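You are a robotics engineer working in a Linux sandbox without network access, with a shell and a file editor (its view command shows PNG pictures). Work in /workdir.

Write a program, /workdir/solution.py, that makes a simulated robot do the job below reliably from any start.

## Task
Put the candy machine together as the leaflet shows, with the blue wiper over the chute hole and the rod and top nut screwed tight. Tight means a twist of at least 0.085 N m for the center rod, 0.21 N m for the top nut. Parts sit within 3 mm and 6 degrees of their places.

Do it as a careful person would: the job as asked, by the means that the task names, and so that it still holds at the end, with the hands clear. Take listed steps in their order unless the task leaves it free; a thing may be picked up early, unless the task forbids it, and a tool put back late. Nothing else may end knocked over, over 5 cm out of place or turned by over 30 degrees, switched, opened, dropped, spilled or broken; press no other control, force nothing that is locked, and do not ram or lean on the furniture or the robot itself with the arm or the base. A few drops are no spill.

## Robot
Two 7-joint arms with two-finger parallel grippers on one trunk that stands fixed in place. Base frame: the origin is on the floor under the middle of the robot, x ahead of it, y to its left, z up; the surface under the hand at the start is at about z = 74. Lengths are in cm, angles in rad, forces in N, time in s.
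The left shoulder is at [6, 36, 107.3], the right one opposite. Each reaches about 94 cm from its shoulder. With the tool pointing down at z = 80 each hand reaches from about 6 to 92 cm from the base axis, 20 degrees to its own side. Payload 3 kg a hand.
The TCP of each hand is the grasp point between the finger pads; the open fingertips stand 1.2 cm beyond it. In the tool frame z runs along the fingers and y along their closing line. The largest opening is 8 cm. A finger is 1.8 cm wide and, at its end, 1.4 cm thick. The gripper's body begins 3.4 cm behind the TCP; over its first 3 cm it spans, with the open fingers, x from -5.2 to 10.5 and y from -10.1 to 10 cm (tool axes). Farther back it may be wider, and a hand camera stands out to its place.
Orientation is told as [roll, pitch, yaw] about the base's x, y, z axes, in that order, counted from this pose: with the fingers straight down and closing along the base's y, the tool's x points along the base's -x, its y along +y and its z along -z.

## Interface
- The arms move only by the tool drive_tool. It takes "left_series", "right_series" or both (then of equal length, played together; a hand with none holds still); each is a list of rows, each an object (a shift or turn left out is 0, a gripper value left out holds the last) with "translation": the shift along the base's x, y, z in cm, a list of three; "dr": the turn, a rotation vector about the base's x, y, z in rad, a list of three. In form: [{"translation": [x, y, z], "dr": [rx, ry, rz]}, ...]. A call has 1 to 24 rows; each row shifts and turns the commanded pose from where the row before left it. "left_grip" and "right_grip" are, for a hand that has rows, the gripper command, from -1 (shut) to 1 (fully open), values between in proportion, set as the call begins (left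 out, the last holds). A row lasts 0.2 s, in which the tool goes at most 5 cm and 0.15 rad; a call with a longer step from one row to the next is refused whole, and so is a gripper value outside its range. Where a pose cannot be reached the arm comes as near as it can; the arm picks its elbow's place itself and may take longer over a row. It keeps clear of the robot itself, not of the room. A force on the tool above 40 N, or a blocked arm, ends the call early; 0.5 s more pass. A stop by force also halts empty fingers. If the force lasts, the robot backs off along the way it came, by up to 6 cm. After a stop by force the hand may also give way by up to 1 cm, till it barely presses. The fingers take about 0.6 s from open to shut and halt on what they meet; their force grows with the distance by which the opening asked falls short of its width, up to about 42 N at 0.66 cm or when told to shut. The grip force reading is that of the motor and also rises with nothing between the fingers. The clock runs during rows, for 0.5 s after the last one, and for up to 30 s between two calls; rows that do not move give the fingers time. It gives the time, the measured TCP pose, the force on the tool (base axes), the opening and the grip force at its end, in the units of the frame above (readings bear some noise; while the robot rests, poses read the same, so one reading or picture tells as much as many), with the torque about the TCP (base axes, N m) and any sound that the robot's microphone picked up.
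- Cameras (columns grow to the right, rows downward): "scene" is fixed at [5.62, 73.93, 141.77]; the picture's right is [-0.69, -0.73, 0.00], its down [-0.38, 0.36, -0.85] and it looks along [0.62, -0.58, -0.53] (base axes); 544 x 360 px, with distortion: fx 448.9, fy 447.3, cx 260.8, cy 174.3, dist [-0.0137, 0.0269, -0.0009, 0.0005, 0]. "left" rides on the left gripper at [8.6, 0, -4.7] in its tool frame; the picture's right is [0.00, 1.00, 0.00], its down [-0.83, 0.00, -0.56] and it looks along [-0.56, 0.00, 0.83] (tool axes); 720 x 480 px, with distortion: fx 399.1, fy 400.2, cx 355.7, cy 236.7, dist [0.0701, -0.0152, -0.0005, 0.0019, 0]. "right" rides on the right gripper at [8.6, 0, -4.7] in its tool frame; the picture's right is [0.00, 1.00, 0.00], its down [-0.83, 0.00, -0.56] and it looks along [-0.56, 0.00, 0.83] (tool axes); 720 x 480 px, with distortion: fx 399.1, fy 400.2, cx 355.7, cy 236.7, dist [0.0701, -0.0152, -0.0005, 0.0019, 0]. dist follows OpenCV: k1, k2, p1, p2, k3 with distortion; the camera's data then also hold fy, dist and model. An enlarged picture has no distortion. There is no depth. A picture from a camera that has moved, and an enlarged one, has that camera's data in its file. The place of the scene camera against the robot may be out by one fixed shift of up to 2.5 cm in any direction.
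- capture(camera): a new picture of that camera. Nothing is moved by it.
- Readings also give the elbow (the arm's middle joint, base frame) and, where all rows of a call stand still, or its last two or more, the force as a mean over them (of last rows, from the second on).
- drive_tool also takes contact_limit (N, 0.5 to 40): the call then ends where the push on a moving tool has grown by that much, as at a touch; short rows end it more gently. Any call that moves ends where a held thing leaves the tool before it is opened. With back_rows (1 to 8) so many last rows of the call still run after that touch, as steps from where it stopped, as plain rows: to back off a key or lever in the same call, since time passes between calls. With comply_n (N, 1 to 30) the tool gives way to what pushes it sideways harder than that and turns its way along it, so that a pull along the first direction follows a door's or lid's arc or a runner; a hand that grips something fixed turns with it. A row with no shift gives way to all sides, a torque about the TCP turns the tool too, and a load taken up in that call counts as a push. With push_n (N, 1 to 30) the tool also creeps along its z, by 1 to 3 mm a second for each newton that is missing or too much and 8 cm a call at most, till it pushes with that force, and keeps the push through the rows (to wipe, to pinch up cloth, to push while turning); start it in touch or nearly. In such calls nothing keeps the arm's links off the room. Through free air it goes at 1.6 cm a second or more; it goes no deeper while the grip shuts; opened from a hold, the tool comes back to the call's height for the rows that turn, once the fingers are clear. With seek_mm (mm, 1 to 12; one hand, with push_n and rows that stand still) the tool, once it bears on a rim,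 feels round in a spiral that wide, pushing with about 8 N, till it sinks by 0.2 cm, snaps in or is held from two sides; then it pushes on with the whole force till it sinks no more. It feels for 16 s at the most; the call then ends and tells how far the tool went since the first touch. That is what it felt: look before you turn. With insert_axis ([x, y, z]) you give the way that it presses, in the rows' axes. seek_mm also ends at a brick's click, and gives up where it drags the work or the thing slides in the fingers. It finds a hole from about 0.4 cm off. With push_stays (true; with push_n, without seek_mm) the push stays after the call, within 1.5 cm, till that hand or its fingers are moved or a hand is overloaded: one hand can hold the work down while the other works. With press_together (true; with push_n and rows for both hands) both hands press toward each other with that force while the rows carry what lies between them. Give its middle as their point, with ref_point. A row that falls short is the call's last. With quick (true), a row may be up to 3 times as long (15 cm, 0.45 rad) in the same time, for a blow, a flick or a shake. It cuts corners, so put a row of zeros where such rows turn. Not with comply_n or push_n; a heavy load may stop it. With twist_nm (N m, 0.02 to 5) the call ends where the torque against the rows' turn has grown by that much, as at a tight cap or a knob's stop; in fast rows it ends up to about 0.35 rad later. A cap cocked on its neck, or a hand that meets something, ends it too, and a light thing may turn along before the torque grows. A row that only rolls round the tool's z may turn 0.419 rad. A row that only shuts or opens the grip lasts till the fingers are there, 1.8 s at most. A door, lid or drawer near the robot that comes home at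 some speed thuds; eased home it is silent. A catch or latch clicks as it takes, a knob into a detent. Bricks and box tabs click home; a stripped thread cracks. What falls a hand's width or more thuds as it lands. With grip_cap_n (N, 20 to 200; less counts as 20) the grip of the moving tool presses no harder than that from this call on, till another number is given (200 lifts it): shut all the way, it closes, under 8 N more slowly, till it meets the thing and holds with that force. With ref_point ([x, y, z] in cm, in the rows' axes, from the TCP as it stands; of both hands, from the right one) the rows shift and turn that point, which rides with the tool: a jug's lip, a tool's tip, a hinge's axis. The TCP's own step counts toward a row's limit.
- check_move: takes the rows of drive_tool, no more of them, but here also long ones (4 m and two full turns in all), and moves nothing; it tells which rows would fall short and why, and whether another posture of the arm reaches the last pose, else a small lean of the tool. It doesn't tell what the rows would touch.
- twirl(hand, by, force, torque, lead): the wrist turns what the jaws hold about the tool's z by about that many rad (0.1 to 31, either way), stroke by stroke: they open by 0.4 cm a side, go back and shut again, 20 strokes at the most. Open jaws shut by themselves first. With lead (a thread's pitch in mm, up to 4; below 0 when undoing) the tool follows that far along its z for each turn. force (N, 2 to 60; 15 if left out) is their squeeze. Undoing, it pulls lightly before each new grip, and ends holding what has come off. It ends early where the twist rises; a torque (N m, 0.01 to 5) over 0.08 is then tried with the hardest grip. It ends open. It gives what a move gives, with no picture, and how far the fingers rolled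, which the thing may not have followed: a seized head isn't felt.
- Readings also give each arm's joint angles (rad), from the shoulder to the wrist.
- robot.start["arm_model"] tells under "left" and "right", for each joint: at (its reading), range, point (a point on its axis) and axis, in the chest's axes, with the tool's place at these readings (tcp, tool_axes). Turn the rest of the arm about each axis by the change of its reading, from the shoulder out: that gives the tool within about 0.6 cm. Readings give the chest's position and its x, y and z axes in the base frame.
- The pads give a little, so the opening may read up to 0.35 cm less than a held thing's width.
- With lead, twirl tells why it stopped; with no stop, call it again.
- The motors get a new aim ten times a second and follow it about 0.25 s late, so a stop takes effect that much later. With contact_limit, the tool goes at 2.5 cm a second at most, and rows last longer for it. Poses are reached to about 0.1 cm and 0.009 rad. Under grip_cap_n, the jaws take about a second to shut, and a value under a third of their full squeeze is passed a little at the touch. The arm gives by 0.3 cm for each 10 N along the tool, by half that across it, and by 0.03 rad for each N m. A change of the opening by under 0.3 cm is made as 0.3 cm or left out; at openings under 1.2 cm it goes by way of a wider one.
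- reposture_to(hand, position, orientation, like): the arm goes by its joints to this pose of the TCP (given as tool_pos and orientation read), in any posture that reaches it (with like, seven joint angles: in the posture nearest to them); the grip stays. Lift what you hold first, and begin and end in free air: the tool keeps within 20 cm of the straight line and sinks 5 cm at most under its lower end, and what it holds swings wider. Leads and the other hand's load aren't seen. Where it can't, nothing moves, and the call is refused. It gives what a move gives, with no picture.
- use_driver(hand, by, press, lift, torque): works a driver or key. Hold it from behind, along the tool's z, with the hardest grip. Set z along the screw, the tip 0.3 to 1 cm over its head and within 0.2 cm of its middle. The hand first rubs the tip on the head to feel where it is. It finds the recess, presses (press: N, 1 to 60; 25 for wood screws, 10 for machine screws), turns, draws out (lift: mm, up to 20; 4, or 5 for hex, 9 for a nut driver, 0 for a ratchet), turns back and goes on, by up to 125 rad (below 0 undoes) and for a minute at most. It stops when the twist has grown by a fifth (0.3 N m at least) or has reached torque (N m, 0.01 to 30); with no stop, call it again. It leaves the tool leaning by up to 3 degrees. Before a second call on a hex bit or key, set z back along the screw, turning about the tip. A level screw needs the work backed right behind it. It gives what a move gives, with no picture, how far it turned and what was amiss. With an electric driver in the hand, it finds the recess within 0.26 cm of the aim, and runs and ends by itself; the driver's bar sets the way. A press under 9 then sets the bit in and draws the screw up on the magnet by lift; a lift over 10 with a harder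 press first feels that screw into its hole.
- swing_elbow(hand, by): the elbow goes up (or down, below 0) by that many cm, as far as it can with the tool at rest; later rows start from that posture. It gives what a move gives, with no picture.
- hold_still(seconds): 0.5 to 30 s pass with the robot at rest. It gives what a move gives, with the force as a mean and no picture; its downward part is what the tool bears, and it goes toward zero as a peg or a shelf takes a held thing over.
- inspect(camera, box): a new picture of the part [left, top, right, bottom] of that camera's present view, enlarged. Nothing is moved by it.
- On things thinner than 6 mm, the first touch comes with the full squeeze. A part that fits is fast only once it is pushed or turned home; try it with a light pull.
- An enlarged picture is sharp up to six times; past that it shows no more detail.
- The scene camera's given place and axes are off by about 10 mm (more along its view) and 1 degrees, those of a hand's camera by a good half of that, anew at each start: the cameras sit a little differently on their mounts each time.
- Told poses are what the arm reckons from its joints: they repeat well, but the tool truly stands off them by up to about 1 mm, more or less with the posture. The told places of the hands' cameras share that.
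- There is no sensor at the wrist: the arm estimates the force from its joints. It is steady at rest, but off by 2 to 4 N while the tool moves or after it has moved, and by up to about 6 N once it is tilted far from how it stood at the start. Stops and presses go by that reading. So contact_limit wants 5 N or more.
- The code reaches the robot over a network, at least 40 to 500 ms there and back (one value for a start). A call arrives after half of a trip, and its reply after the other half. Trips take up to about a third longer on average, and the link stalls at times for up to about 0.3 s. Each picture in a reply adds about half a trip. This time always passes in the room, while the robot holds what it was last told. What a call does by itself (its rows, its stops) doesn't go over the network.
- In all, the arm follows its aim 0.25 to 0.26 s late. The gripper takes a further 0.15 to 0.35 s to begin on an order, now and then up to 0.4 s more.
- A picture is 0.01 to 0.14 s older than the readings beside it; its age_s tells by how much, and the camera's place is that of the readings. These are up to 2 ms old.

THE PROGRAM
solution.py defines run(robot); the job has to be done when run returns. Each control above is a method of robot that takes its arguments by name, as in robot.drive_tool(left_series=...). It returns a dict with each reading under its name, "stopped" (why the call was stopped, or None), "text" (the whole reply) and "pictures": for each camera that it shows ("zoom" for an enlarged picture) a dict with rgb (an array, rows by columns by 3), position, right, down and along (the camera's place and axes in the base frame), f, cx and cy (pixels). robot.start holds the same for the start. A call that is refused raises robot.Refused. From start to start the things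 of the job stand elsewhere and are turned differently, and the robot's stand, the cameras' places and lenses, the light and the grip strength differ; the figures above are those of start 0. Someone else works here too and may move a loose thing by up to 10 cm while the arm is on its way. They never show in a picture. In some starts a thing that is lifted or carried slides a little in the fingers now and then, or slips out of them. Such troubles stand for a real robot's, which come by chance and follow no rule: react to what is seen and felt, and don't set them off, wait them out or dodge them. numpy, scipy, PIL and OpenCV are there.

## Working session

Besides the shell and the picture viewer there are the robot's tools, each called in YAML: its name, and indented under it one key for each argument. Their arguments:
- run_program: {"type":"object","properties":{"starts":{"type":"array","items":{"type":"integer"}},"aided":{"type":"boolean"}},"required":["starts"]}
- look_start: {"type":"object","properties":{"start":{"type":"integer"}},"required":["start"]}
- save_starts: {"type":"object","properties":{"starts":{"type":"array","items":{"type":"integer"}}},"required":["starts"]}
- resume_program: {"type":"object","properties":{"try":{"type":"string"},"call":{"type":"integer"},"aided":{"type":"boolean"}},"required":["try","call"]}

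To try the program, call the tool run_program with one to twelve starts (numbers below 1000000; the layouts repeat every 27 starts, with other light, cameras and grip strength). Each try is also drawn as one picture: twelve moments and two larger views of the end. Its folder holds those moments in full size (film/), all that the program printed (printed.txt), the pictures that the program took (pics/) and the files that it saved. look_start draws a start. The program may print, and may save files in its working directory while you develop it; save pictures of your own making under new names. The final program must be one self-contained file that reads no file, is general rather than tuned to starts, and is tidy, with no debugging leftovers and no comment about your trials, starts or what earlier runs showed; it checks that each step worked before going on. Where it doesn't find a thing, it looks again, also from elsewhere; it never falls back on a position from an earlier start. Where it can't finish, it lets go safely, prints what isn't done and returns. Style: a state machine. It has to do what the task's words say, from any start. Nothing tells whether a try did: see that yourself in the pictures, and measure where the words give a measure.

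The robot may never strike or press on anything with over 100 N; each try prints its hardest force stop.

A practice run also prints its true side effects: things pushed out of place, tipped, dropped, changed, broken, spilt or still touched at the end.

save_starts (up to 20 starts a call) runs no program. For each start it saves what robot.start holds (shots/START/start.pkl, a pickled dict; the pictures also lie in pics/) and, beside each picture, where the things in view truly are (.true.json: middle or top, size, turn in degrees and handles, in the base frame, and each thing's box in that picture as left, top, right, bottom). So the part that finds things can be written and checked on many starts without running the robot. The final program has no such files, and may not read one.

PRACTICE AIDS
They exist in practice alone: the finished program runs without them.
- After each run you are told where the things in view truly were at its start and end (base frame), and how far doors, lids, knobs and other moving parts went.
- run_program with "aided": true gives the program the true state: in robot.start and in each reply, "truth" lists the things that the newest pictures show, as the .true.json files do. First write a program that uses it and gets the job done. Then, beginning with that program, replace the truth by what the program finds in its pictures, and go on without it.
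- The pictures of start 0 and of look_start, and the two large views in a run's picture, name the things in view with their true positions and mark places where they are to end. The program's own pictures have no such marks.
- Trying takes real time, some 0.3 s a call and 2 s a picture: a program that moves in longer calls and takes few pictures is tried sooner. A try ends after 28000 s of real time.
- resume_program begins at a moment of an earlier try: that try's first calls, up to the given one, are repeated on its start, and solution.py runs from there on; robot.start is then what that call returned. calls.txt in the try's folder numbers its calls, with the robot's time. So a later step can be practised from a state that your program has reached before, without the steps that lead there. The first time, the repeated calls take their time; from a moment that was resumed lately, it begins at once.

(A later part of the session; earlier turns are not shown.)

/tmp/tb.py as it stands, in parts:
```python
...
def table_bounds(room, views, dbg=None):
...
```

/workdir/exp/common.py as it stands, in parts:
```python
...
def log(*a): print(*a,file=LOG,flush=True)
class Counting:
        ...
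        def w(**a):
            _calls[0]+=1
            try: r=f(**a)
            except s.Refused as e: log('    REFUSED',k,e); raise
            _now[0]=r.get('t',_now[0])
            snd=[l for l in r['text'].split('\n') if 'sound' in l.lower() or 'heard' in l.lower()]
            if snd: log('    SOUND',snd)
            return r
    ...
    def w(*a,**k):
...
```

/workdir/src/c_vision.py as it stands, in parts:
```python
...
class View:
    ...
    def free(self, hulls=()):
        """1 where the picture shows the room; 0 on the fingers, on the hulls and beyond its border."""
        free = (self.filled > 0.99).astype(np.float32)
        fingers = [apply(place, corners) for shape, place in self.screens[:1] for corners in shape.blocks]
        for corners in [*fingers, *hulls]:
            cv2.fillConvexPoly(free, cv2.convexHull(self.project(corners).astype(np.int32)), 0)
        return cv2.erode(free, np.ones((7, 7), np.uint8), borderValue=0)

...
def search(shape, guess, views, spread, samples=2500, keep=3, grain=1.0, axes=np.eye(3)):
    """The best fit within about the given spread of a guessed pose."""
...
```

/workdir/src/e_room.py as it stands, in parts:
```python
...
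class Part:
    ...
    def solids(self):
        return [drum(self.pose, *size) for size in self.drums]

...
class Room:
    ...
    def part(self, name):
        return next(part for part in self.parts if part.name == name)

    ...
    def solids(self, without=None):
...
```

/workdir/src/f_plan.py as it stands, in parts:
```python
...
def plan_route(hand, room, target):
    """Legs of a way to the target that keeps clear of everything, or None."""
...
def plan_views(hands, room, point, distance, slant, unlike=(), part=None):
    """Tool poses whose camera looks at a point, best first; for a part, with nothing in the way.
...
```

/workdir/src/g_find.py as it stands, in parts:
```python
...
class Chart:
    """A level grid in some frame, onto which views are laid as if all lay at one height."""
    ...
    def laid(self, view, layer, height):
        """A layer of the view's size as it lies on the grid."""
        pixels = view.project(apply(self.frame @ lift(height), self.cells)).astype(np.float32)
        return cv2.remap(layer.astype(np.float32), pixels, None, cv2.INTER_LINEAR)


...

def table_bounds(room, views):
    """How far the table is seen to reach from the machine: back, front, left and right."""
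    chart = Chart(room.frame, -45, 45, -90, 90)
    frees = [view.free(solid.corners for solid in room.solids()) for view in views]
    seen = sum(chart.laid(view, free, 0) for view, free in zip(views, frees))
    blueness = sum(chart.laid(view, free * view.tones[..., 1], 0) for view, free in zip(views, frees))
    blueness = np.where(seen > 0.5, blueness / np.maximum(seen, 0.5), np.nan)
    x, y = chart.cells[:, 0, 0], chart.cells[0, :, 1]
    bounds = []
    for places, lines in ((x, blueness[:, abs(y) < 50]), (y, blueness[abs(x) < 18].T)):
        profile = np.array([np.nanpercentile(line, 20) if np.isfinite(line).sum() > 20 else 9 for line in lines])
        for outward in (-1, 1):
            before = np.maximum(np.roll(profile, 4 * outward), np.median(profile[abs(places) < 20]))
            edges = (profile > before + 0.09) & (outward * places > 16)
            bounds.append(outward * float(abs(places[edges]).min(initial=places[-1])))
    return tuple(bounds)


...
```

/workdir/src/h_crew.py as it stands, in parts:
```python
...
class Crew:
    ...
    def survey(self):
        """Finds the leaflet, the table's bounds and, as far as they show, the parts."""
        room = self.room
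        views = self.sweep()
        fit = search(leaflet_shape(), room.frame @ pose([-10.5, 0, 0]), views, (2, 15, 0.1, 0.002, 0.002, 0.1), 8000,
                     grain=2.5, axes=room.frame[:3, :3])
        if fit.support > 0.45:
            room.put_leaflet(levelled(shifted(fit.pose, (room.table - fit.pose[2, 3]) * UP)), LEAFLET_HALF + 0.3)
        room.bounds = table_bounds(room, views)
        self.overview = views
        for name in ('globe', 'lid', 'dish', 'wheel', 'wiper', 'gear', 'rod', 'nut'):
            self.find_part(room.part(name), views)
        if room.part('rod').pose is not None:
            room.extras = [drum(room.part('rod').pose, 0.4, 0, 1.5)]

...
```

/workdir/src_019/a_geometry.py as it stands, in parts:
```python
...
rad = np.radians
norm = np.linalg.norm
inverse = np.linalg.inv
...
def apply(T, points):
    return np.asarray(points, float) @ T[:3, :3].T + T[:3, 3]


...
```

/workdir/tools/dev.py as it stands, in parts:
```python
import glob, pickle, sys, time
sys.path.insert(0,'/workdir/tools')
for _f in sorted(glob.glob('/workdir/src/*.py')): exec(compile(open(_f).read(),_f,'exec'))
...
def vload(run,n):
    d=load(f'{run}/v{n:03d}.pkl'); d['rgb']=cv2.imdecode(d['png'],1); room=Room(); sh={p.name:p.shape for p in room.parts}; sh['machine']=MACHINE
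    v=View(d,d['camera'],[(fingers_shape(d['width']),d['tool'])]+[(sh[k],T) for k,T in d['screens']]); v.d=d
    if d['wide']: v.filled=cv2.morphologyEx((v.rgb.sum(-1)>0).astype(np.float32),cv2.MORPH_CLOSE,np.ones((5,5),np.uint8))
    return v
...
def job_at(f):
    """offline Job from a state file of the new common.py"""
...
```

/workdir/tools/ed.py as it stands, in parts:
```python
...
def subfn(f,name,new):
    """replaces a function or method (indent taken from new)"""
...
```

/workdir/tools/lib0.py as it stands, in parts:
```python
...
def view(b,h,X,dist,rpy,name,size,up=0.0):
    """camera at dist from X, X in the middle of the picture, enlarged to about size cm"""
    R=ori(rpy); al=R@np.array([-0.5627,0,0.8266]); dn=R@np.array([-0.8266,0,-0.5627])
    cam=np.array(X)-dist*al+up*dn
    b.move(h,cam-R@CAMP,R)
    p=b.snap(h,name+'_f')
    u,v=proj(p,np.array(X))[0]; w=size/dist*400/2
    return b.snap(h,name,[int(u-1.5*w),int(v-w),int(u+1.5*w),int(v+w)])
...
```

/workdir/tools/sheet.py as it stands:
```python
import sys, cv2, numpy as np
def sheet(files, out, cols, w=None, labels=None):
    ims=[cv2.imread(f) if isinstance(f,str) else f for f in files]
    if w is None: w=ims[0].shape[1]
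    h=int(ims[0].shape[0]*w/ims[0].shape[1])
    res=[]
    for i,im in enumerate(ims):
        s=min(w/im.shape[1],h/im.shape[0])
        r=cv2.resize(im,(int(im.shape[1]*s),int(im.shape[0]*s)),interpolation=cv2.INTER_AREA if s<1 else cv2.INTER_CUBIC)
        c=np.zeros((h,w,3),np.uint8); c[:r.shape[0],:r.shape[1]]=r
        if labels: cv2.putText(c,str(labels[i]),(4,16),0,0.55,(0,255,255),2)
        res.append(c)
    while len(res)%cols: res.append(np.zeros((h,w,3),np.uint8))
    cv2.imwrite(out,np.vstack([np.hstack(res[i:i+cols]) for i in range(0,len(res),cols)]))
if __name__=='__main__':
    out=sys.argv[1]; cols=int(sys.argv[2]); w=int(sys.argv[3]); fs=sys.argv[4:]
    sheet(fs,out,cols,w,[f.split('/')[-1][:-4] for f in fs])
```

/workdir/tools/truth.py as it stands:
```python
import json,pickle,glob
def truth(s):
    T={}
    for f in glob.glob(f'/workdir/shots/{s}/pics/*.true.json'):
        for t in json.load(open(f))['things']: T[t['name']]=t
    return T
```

```bash
cd /workdir; python - <<'E'
import re,glob
for run in sorted(glob.glob('runs/022_*'))+sorted(glob.glob('runs/019_*')):
    out=[];st='';last=None;g=0
    for l in open(run+'/log.txt'):
        if l.startswith('=='):
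            if last and st.split()[0] in('CHECK','FIT'): 
                if not out or abs(out[-1][1]-last[0])>0.9 or st.startswith('CHECK') and st.split()[1] in('rod','nut'): out.append((st[:9],*last))
            st=' '.join(l.split()[1:3]); last=None
        m=re.match(r'\s+refine (machine|fittedrod) .*?s=\S+ \[(.*?)\].* yaw (\S+)',l)
        if m: last=(float(m[3])%360-180,*map(float,m[2].split()[:2]))
        m=re.search(r'grip_cap_n=200.* g=(\d+)',l)
        if m: g=m[1]
    print(run[5:],'g',g,' '.join(f'{s[0]}{s.split()[1][:3]}:{y:.0f}({a-out[0][2]:.1f},{b-out[0][3]:.1f})' for s,y,a,b in out))
E
awk '/== SCREW nut/{f=1} f{print} /== CHECK nut/&&f{exit}' runs/022_start46/log.txt | grep -E "drive|TWIST" | cut -c5-150 | sed -n '56,90p'
```

```text
022_start27 g 31 Fgea:0(0.0,0.0) Cwhe:-4(-0.0,0.0) Fwip:-2(-0.1,-0.0) Cwip:1(-0.1,-0.0) Frod:-7(-0.1,-0.0) Crod:0(-0.1,-0.0) Crod:8(0.9,-0.2)
022_start28 g 32 Fgea:-45(0.0,0.0) Frod:-50(0.1,-0.1) Crod:-47(0.1,-0.1) Crod:-45(0.1,-0.2) Fglo:-48(0.0,-0.2) Cglo:-49(0.0,-0.2) Cnut:-49(0.0,-0.2) Cnut:-49(-0.0,-0.2) Fdis:-51(-0.2,-0.4) Cdis:-48(0.2,-0.1)
022_start29 g 38 Fgea:-1(0.0,0.0) Cgea:-0(-0.0,0.0) Frod:-4(0.0,0.1) Crod:0(-0.0,-0.1) Crod:-5(0.1,-0.0) Flid:-4(0.0,0.0) Cnut:-9(0.1,0.0) Cnut:-5(0.0,-0.1) Fdis:-3(-0.0,0.1) Cdis:-6(-0.1,-0.3)
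022_start30 g 0 
022_start31 g 40 Fgea:0(0.0,0.0) Fwhe:-1(-0.0,-0.0) Frod:2(0.0,0.0) Crod:1(-0.0,-0.0) Crod:-13(0.0,-0.0) Fglo:6(0.0,-0.0) Cglo:-4(0.0,-0.0) Flid:2(0.0,-0.0) Clid:5(-0.0,0.0) Fnut:-8(0.1,-0.0) Cnut:-8(0.1,-0.0) Cnut:-3(0.0,0.0) Cdis:-2(0.1,0.1)
022_start33 g 31 Fgea:-0(0.0,0.0) Fwhe:1(-0.0,0.0) Cwhe:-0(-0.0,0.0) Cwip:1(-0.0,-0.0) Frod:-0(-0.1,-0.0) Crod:0(-0.1,0.1) Crod:-35(-0.5,-2.3) Fglo:-40(-0.6,-2.2) Cglo:-35(-0.6,-2.2) Flid:-37(-0.6,-2.2) Clid:-33(-0.6,-2.3) Fnut:-31(-0.6,-2.3) Cnut:-33(-0.6,-2.3) Cnut:-38(-0.6,-2.5) Fdis:-36(-0.4,-2.2)
022_start35 g 0 Fgea:1(0.0,0.0)
022_start40 g 28 Fgea:0(0.0,0.0) Fwhe:-5(0.1,0.0) Cwhe:-2(0.1,0.0) Cwip:0(0.0,-0.0) Frod:-4(0.1,0.1) Crod:-0(0.0,0.0) Crod:-1(0.1,-0.1) Fglo:-3(0.0,-0.0) Flid:-5(0.1,-0.0) Clid:-8(0.1,-0.1) Fnut:-14(0.1,0.0) Cnut:-3(0.1,0.0) Cnut:-6(0.3,-0.1) Fdis:-7(0.5,-0.0)
022_start43 g 42 Fgea:0(0.0,0.0) Cwhe:-1(0.0,0.0) Frod:5(0.0,0.1) Crod:-1(0.0,0.0) Crod:-28(2.8,-0.2) Fglo:-33(2.8,-0.1) Cglo:-34(2.8,-0.1) Flid:-19(2.8,-0.1) Clid:-28(2.8,-0.1) Fnut:-17(2.8,-0.1) Cnut:-10(2.7,-0.1) Cnut:-19(2.7,-0.1) Fdis:-27(2.0,0.3) Fdis:-37(2.1,0.1) Fdis:-35(2.4,0.6) Fdis:-28(2.1,0.7) Fdis:-36(2.0,0.1)
022_start46 g 31 Fgea:2(0.0,0.0) Cgea:-0(-0.0,-0.0) Cwip:1(-0.0,-0.1) Crod:-0(-0.0,-0.0) Crod:-9(-0.5,0.1) Fglo:-24(-0.5,0.1) Flid:-20(-0.6,0.1) Clid:-30(-0.5,0.1) Fnut:-23(-0.6,0.1) Cnut:-23(-0.6,0.1) Cnut:-24(-0.5,0.1)
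022_start49 g 28 Fgea:-7(0.0,0.0) Cgea:-0(0.0,-0.0) Fwhe:-3(0.0,-0.0) Cwhe:0(0.0,0.0) Fwip:-3(0.0,0.0) Cwip:3(0.1,-0.0) Frod:4(0.0,0.0) Crod:-2(0.0,-0.0) Crod:2(0.1,-0.1)
022_start53 g 30 Fgea:-0(0.0,0.0) Cwhe:1(-0.0,-0.0) Fwip:-1(-0.1,0.0) Crod:1(-0.0,-0.0) Crod:-28(-1.5,-0.1) Flid:-29(-1.4,0.0) Clid:-31(-1.4,-0.0) Fnut:-27(-1.5,0.0) Cnut:-27(-1.5,0.0) Cnut:-28(-1.6,-0.1) Fdis:-27(-1.3,0.2)
019_start0 g 42 Fgea:0(0.0,0.0) Cwip:1(0.1,-0.0) Crod:2(0.2,-0.0) Crod:2(0.0,-0.1) Crod:2(0.0,-0.1) Crod:2(-0.0,-0.2) Crod:2(-0.1,-0.1) Flid:1(-0.0,-0.1)
019_start1 g 30 Fgea:-45(0.0,0.0) Frod:-44(0.1,0.0) Crod:-44(0.1,0.0) Crod:-44(0.0,-0.0) Crod:-44(0.0,-0.1) Flid:-45(0.0,-0.1)
019_start2 g 43 Fgea:-1(0.0,0.0) Cwhe:1(-0.1,0.1) Crod:1(-0.0,-0.0) Crod:2(-0.1,0.1) Fglo:1(-0.1,0.0)
019_start22 g 26 Fgea:-1(0.0,0.0) Cwhe:0(0.0,0.0) Cwip:-2(0.0,-0.0) Crod:-1(0.0,0.0) Crod:-1(-0.0,0.0) Crod:-1(0.0,0.0)
019_start6 g 44 Fgea:0(0.0,0.0) Fwip:1(-0.0,-0.0) Crod:1(0.0,0.0) Crod:1(0.1,-0.0) Crod:1(0.1,-0.0) Fglo:-0(0.2,0.0) Cnut:0(0.2,-0.0) Cnut:-1(0.2,-0.1)
019_start9 g 27 Fgea:-0(0.0,0.0) Frod:1(0.0,0.0) Crod:0(-0.0,-0.0) Crod:0(-0.1,0.0) Crod:1(-0.1,0.0) Crod:2(-0.1,0.1) Flid:1(-0.0,0.1) Cnut:-0(-0.0,-0.0) Cnut:-0(-0.1,0.1)
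IST nut 24 -0.01
l drive25  c657 t=1138 at [73.42 10.2  97.77] w=3.82 g=0 F=[-1.1  0.1  1. ] M=[-0.01 -0.03  0.02] off [-0.01 -0.11  0.01]  
l drive1 left_grip=-1.0 grip_cap_n=28 c658 t=1140 at [73.44 10.25 97.77] w=2.69 g=31 F=[-1.9 -0.5  0.9] M=[ 0.02 -0.18  0.07] off [ 0.01 -0.06  0.
l drive24 twist_nm=0.4 c659 t=1145 at [73.43 10.28 97.71] w=2.69 g=31 F=[-1.3  1.6  0.4] M=[-0.08 -0.14 -0.01] off [-0.   -0.03  0.01]  
l drive1 left_grip=-0.050000000000000044 c660 t=1147 at [73.43 10.28 97.71] w=3.79 g=0 F=[-1.3  1.4  0.4] M=[-0.12 -0.07 -0.04] off [-0.   -0.03  
IST nut 24 0.03
l drive25  c662 t=1153 at [73.42 10.29 97.69] w=3.79 g=0 F=[-0.7  0.5 -1.3] M=[-0.13  0.09 -0.07] off [-0.01 -0.02 -0.01]  
l drive1 left_grip=-1.0 grip_cap_n=28 c663 t=1154 at [73.41 10.27 97.69] w=2.69 g=31 F=[-0.6  0.6 -1.2] M=[-0.12  0.11 -0.05] off [-0.02 -0.04 -0.
l drive1  c664 t=1155 at [73.41 10.27 97.69] w=2.69 g=31 F=[-0.7  1.2  0.2] M=[-0.11 -0.04 -0.02] off [-0.02 -0.04 -0.01]  
l drive1 left_grip=-0.050000000000000044 c665 t=1157 at [73.41 10.26 97.69] w=3.79 g=0 F=[-0.8  0.7  0. ] M=[-0.11 -0.05  0.  ] off [-0.02 -0.05 -
IST nut 1 -0.02
l drive1 left_grip=-1.0 grip_cap_n=28 c666 t=1158 at [73.41 10.27 97.69] w=2.69 g=31 F=[-0.9  1.   0.1] M=[-0.11 -0.07  0.01] off [-0.02 -0.04 -0.
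l drive1  c667 t=1159 at [73.41 10.28 97.69] w=2.69 g=31 F=[-2.1  0.   1.5] M=[-0.04 -0.01  0.03] off [-0.02 -0.03 -0.01]  
l drive1 left_grip=-0.050000000000000044 c668 t=1160 at [73.41 10.28 97.69] w=3.79 g=0 F=[-2.1  0.1  1.4] M=[-0.01 -0.04  0.04] off [-0.02 -0.03 -
IST nut 1 -0.01
l drive1 left_grip=-1.0 grip_cap_n=28 c669 t=1161 at [73.41 10.28 97.69] w=2.69 g=31 F=[-2.  -0.2  1.4] M=[ 0.   -0.04  0.03] off [-0.02 -0.03 -0.
l drive1  c670 t=1162 at [73.41 10.28 97.69] w=2.69 g=31 F=[-1.1  0.4  1.1] M=[0.19 0.12 0.11] off [-0.02 -0.03 -0.01]  
l drive1 left_grip=-0.050000000000000044 c671 t=1164 at [73.41 10.27 97.68] w=3.79 g=0 F=[-1.  -0.2  0.7] M=[0.16 0.13 0.05] off [-0.02 -0.04 -0.0
IST nut 1 0.06
l drive1 left_grip=-1.0 grip_cap_n=28 c672 t=1165 at [73.41 10.28 97.69] w=2.69 g=31 F=[-1.1 -0.1  0.9] M=[0.16 0.14 0.06] off [-0.02 -0.03 -0.01]
l drive1  c673 t=1166 at [73.41 10.28 97.69] w=2.69 g=31 F=[-0.5 -0.7  1.7] M=[ 0.16 -0.07 -0.01] off [-0.02 -0.03 -0.01]  
l drive1 left_grip=-0.050000000000000044 c674 t=1167 at [73.41 10.28 97.68] w=3.79 g=0 F=[-0.6 -0.7  1.5] M=[ 0.14 -0.07  0.01] off [-0.02 -0.03 -
IST nut 1 -0.02
l drive4  c675 t=1168 at [73.42 10.19 97.7 ] w=3.79 g=0 F=[-0.6 -0.5  0.4] M=[0.   0.04 0.03] off [-0.01 -0.12 -0.  ]  
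l drive1 left_grip=-1.0 grip_cap_n=28 c676 t=1170 at [73.42 10.24 97.67] w=2.69 g=31 F=[-0.2  0.6  0.4] M=[-0.06  0.07  0.09] off [-0.01 -0.07 -0.
l drive24 twist_nm=0.4 c677 t=1178 at [73.4  10.3  97.66] w=2.64 g=31 F=[-1.2  1.8  1. ] M=[-0.14  0.05 -0.09] off [-0.03 -0.01 -0.03]  
l drive1 left_grip=-0.050000000000000044 c678 t=1179 at [73.4  10.3  97.66] w=3.84 g=0 F=[-1.   1.6  0.5] M=[-0.16  0.06 -0.07] off [-0.03 -0.01 -
IST nut 24 -0.02
l drive25  c680 t=1186 at [73.42 10.26 97.69] w=3.84 g=0 F=[-0.6  1.6  0.9] M=[-0.25  0.   -0.04] off [-0.01 -0.05  0.  ]  
l drive1 left_grip=-1.0 grip_cap_n=28 c681 t=1187 at [73.42 10.28 97.69] w=2.71 g=31 F=[-0.5  2.1  0.9] M=[-0.21  0.02 -0.03] off [-0.01 -0.03  0.
l drive1  c682 t=1188 at [73.41 10.28 97.69] w=2.69 g=31 F=[-0.3  0.4  0. ] M=[0.05 0.06 0.06] off [-0.02 -0.03  0.  ]  
l drive1 left_grip=-0.050000000000000044 c683 t=1189 at [73.41 10.28 97.69] w=3.79 g=0 F=[-0.3  0.3 -0.2] M=[0.   0.07 0.07] off [-0.02 -0.03  0. 
IST nut 1 -0.01
l drive1 left_grip=-1.0 grip_cap_n=28 c684 t=1190 at [73.41 10.28 97.69] w=2.69 g=32 F=[-0.6  0.7 -0.1] M=[-0.01  0.06  0.09] off [-0.02 -0.03  0.
l drive1  c685 t=1191 at [73.4  10.29 97.69] w=2.62 g=31 F=[0.  1.  0.6] M=[-0.04  0.14  0.12] off [-0.03 -0.02  0.  ]  
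```

```bash
cd /workdir; python - <<'E'
import re,glob,collections,pickle,numpy as np
for run in sorted(glob.glob('runs/022_*')):
    G=collections.defaultdict(list)
    for l in open(run+'/log.txt'):
        m=re.search(r'^\s+(.) drive1 .*grip_cap_n=(\d+).* g=(\d+)',l)
        if m: G[int(m[2]),m[1]].append(int(m[3]))
    Y=[]
    for f in sorted(glob.glob(run+'/s*_*.state')):
        b=open(f,'rb').read()
        T=pickle.loads(b)['objs'][2]['machine']
        if T is not None and ('choose' in f or 'finish' in f): Y.append(round(np.degrees(np.arctan2(T[1,0],T[0,0]))%360-180))
    print(run[9:],{f'{k[0]}{k[1]}':int(np.median(v)) for k,v in sorted(G.items())},Y)
E
```

```text
start27 {'40l': 31, '40r': 31, '200l': 31} [0, 0, 0, 1, 0, 0, 7, 20, 31]
start28 {'20r': 19, '25r': 25, '28r': 25, '40r': 32, '200r': 32} [-45, -45, -45, -45, -45, -44, -45, -49, -49, -49, -49, -48, -48]
start29 {'20r': 18, '25l': 23, '28l': 25, '40l': 38, '40r': 38, '200l': 38} [0, 0, 0, 0, 0, 1, 0, 0, -5, -3, -3, -3, -3, -3]
start30 {} [0]
start31 {'20l': 18, '25l': 23, '28l': 26, '40l': 40, '40r': 40, '200l': 40} [0, 0, 0, 0, 0, 1, 1, 1, 1, -8, -8, -3, -3]
start33 {'20r': 18, '25l': 25, '28r': 31, '40r': 31, '200l': 31, '200r': 31} [0, 0, 0, 1, 0, -17, -29, -30, -35, -35, -36, -37, -39, -39]
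start35 {'40r': 25} [0, -3]
start40 {'20l': 18, '25l': 25, '28l': 28, '40l': 28, '40r': 28, '200l': 28} [0, 0, 0, 1, 0, 0, -1, -3, -3, -3, -6, -7, -7]
start43 {'20l': 20, '20r': 20, '25l': 24, '28l': 24, '40l': 42, '40r': 42, '200l': 42} [0, 0, 0, 0, 0, 0, -17, -31, -28, -28, -28, -28, -16, -16, -25, -42, -35, -35]
start46 {'20l': 18, '25l': 25, '28l': 31, '40l': 31, '40r': 31, '200l': 31} [0, 0, 0, 1, 0, -9, -10, -20, -23, -25, -24, -24]
start49 {'40r': 28, '200r': 28} [0, 0, 0, 1, 2, 2, -1]
start53 {'20r': 18, '25l': 24, '28l': 30, '40l': 30, '40r': 30, '200l': 30} [0, 0, 1, 1, 0, -22, -23, -27, -29, -28, -29, -27, -27]
```

```bash
cd /workdir; awk '/== BRING_OUT nut/{f=1} f{print} /== RECOVER nut call 5[89]/{exit}' runs/022_start49/log.txt | grep -v -E "drive" | cut -c1-200 | tail -28; ls runs/022_start49/*.state | tail -16 | head -6; awk '/== FIT globe/{f=1} f{print} /== RECOVER globe/{exit}' runs/022_start40/log.txt | grep -E "globe|lower" | cut -c1-200; grep -E "(refine|search|lambda>) globe" runs/022_start40/log.txt | tail -2 | cut -c1-200
```

```text
== BRING_OUT nut call 549 t=1048
 > pick nut
 > reach_round nut
    r go True [ 85.3 -45.6  81.7] lean 13 yaw -2 off 0.10 swing 5 j=[-0.1  1.  -0.1  1.2  0.1  0.7 -0.1]
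  refine nut v[61] s=0.12 [ 86.8   -45.778  76.22 ] lean 179.1@-136 yaw -0.2 d [-0.014  0.041  0.001] r [ 0. -0. -0.] (0.1s)
!! TROUBLE the nut is no longer where it was
== RECOVER nut call 554 t=1060
 > withdraw
 > withdraw
 > find_machine
 > measure_machine
    r go True [ 41.  -34.  112.3] lean 11 yaw 25 off 0.02 swing 1 j=[ 0.1 -0.5 -0.   2.4 -0.1  1.4 -0.3]
    l go True [ 68.6   8.6 111.1] lean 4 yaw -45 off 0.07 swing 11 j=[ 0.1  0.5  0.4  1.3 -0.2  1.5 -0.3]
  search machine v[63] s=0.76 [79.103  0.048 73.933] lean 0.2@85 yaw 179.4 d [-0.012 -0.035 -0.093] r [-0.1  0.  -2.1] (1.2s)
    l go True [ 41.   34.  112.3] lean 11 yaw -25 off 0.11 swing 6 j=[-0.1 -0.5  0.2  2.4  0.   1.4 -0.4]
    r go True [ 71.7  -6.7 104. ] lean 4 yaw 45 off 0.07 swing 4 j=[ 0.3  0.6  0.1  1.2 -0.1  1.4 -0.3]
  refine machine v[63, 64] s=0.65 [79.133  0.048 73.904] lean 0.2@17 yaw 179.6 d [ 0.03   0.    -0.029] r [-0.   0.2  0.2] (0.5s)
== FIND nut call 568 t=1084
 > find_again nut
    r go True [ 76.8 -49.5 100.5] lean 4 yaw 15 off 0.05 swing 3 j=[-0.1  0.7 -0.1  1.3  0.   1.3 -0.5]
    r go True [ 80.7 -37.1 100.5] lean 4 yaw -60 off 0.06 swing 10 j=[ 0.1  0.8 -0.2  1.1  0.2  1.3  0.9]
 > find_part nut
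    r go True [ 91.2 -45.   90.6] lean 34 yaw 150 off 0.05 swing 17 j=[-0.2  1.   0.1  1.1 -0.7  0.5 -2.3]
!! TROUBLE no way leads to the next place
== RECOVER nut call 581 t=1108
runs/022_start49/s0549_bring_out_nut.state
runs/022_start49/s0549_choose_rod.state
runs/022_start49/s0554_recover_nut.state
runs/022_start49/s0568_find_nut.state
runs/022_start49/s0581_recover_nut.state
runs/022_start49/s0595_find_nut.state
== FIT globe call 521 t=869
  refine globe v[70] s=0.58 [79.028 10.321 99.511] lean 0.7@-125 yaw 13.8 d [ 0.032  0.06  -0.013] r [ 0.2 -0.1 -0.2] (0.0s)
  search globe v[70] s=0.76 [79.171 10.312 98.924] lean 0.7@-153 yaw 6.6 d [ 0.175  0.051 -0.599] r [ 0.1 -0.3 -7.4] (0.4s)
  refine globe v[73] s=0.89 [79.065 10.262 86.537] lean 0.4@-127 yaw 11.0 d [-0.055 -0.012 -0.076] r [ 0.1 -0.  -0.1] (0.0s)
  search globe v[73] s=0.89 [79.088 10.286 86.469] lean 0.6@-139 yaw 12.7 d [-0.033  0.012 -0.143] r [ 0.2 -0.3  1.6] (0.3s)
 > lower
== CHECK globe call 546 t=909
 > sight_seated globe
  refine globe v[78] s=0.57 [79.054 10.113 83.819] lean 0.1@155 yaw 14.2 d [0.036 0.003 0.182] r [-0.2  0.1  2.6] (0.3s)
  search globe v[78] s=0.99 [78.915  9.883 83.568] lean 3.1@68 yaw 12.8 d [-0.103 -0.227 -0.069] r [-3.   1.4  1.2] (1.0s)
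  SEAT globe [ 0.314 -0.079  0.055]
!! TROUBLE the globe is 0.31 cm beside its seat, -0.08 cm above it and 3 degrees off
== RECOVER globe call 552 t=915
  search globe v[78] s=0.99 [78.915  9.883 83.568] lean 3.1@68 yaw 12.8 d [-0.103 -0.227 -0.069] r [-3.   1.4  1.2] (1.0s)
  <lambda> globe v[82, 83] s=0.75 [78.905 10.143 83.408] lean 3.0@-32 yaw 175.0  (5.7s)
```

```bash
cd /workdir; cat > /tmp/v1.py <<'E'
from dev import *
run='/workdir/runs/022_start49'
job=job_at(run+'/s0581_recover_nut.state'); w=job.worker; room=job.room; nut=room.part('nut')
v=vload(run,67); print(v.d['point'],v.eye,room.bounds, apply(inverse(room.frame),v.d['point']))
for d in (24.8,30,38):
  for un in ([],[v.eye]):
    o=plan_views(w.hands,room,v.d['point'],d,rad(30),un,nut)
    print(d,len(un),len(o),[(x.hand.side[0],round(x.cost,1),x.tool[:3,3].round(0),plan_route(x.hand,room,x.tool) is not None) for x in o[:6]])
E
tools/py /tmp/v1.py; grep -c . runs/022_start49/log.txt; awk '/== FIND nut/{f=1} f{print} /TROUBLE/&&f{exit}' runs/022_start49/log.txt | tail -22 | cut -c1-150
```

```text
[ 94.279 -47.851  75.479] [ 94.117 -47.856 100.301] (-30.25, 31.75, -55.0, 65.0) [-15.25   48.      1.467]
24.8 0 4 [('r', np.float64(2.7), array([ 91., -45.,  91.]), True), ('r', np.float64(3.0), array([ 92., -44.,  91.]), True), ('r', np.float64(5.4), array([ 91., -46.,  91.]), True), ('r', np.float64(6.0), array([ 90., -47.,  91.]), True)]
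24.8 1 0 []
30 0 19 [('r', np.float64(0.9), array([ 84., -49.,  94.]), True), ('r', np.float64(1.0), array([ 84., -46.,  94.]), True), ('r', np.float64(1.2), array([ 85., -44.,  94.]), True), ('r', np.float64(1.7), array([ 81., -49.,  92.]), True), ('r', np.float64(1.7), array([ 85., -51.,  94.]), True), ('r', np.float64(1.7), array([ 82., -45.,  92.]), True)]
30 1 15 [('r', np.float64(0.9), array([ 84., -49.,  94.]), True), ('r', np.float64(1.0), array([ 84., -46.,  94.]), True), ('r', np.float64(1.2), array([ 85., -44.,  94.]), True), ('r', np.float64(1.7), array([ 81., -49.,  92.]), True), ('r', np.float64(1.7), array([ 85., -51.,  94.]), True), ('r', np.float64(1.7), array([ 82., -45.,  92.]), True)]
38 0 18 [('r', np.float64(1.0), array([ 79., -49., 100.]), True), ('r', np.float64(1.0), array([ 79., -45., 100.]), True), ('r', np.float64(1.1), array([ 81., -41., 100.]), True), ('r', np.float64(1.2), array([ 83., -38., 100.]), True), ('r', np.float64(1.7), array([ 75., -49.,  97.]), True), ('r', np.float64(1.8), array([ 76., -44.,  97.]), True)]
38 1 14 [('r', np.float64(1.0), array([ 79., -49., 100.]), True), ('r', np.float64(1.0), array([ 79., -45., 100.]), True), ('r', np.float64(1.1), array([ 81., -41., 100.]), True), ('r', np.float64(1.2), array([ 83., -38., 100.]), True), ('r', np.float64(1.7), array([ 75., -49.,  97.]), True), ('r', np.float64(1.8), array([ 76., -44.,  97.]), True)]
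796
== FIND nut call 568 t=1084
 > find_again nut
    r drive12  c570 t=1089 at [ 76.77 -49.47 100.54] w=4.64 g=0 F=[-0.4  0.5 -0.1] M=[ 0.02 -0.28  0.01] off [-0.01 -0.01  0.05]  
    r go True [ 76.8 -49.5 100.5] lean 4 yaw 15 off 0.05 swing 3 j=[-0.1  0.7 -0.1  1.3  0.   1.3 -0.5]
    r drive12  c574 t=1095 at [ 80.67 -37.05 100.49] w=4.64 g=0 F=[ 0.6 -0.3  0. ] M=[ 0.01 -0.23  0.1 ] off [-0.03  0.05 -0.  ]  
    r go True [ 80.7 -37.1 100.5] lean 4 yaw -60 off 0.06 swing 10 j=[ 0.1  0.8 -0.2  1.1  0.2  1.3  0.9]
 > find_part nut
    r drive30  c579 t=1106 at [ 91.21 -44.97  90.62] w=4.64 g=0 F=[0.7 1.  1.8] M=[ 0.18 -0.21 -0.1 ] off [-0.03  0.03  0.01]  
    r go True [ 91.2 -45.   90.6] lean 34 yaw 150 off 0.05 swing 17 j=[-0.2  1.   0.1  1.1 -0.7  0.5 -2.3]
!! TROUBLE no way leads to the next place
```

```bash
cd /workdir; cp -r src src_022; cat tools/ed.py
python - <<'E'
import sys; sys.path.insert(0,'/workdir/tools')
from ed import *
subfn('g_find','table_bounds','''def table_bounds(room, views):
    """How far the table is seen to reach from the machine, to the first long edge: back, front, left and right."""
    chart = Chart(room.frame, -45, 45, -90, 90)
    frees = [view.free(solid.corners for solid in room.solids()) for view in views]
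    seen = sum(chart.laid(view, free, 0) for view, free in zip(views, frees))[..., None]
    tones = sum(chart.laid(view, free[..., None] * view.tones / [0.08, 0.13, 0.3], 0) for view, free in zip(views, frees))
    tones = np.where(seen > 0.5, tones / np.maximum(seen, 0.5), np.nan)
    x, y = chart.cells[:, 0, 0], chart.cells[0, :, 1]
    bounds = []
    for places, lines in ((x, tones[:, abs(y) < 50]), (y, tones[abs(x) < 25].swapaxes(0, 1))):
        steps = norm(np.roll(lines, 3, 0) - np.roll(lines, -3, 0), axis=-1)
        edges = np.array([np.isfinite(line).sum() < 20 or np.nanpercentile(line, 25) > 1 for line in steps])
        for outward in (-1, 1):
            bounds.append(outward * float(abs(places[edges & (outward * places > 16)]).min(initial=places[-1]) + 0.5))
    return tuple(bounds)
''')
E
```

```text
import re
def sub(f,a,b):
    s=open('/workdir/src/'+f).read(); assert s.count(a)==1,(f,a[:60],s.count(a)); open('/workdir/src/'+f,'w').write(s.replace(a,b))
def subfn(f,name,new):
    """replaces a function or method (indent taken from new)"""
    s=open('/workdir/src/'+f).read(); new=new.strip('\n'); L=s.split('\n')
    idx=[i for i,l in enumerate(L) if re.match(r'\s*def %s\('%name,l)]; assert len(idx)==1,(name,idx)
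    i=idx[0]; ind=len(L[i])-len(L[i].lstrip()); j=i+1
    while j<len(L) and (not L[j].strip() or len(L[j])-len(L[j].lstrip())>ind): j+=1
    while not L[j-1].strip(): j-=1
    open('/workdir/src/'+f,'w').write('\n'.join(L[:i]+new.split('\n')+L[j:]))Traceback (most recent call last):
  File "<stdin>", line 3, in <module>
  File "/workdir/tools/ed.py", line 6, in subfn
    s=open('/workdir/src/'+f).read(); new=new.strip('\n'); L=s.split('\n')
      ~~~~^^^^^^^^^^^^^^^^^^^
FileNotFoundError: [Errno 2] No such file or directory: '/workdir/src/g_find'
```

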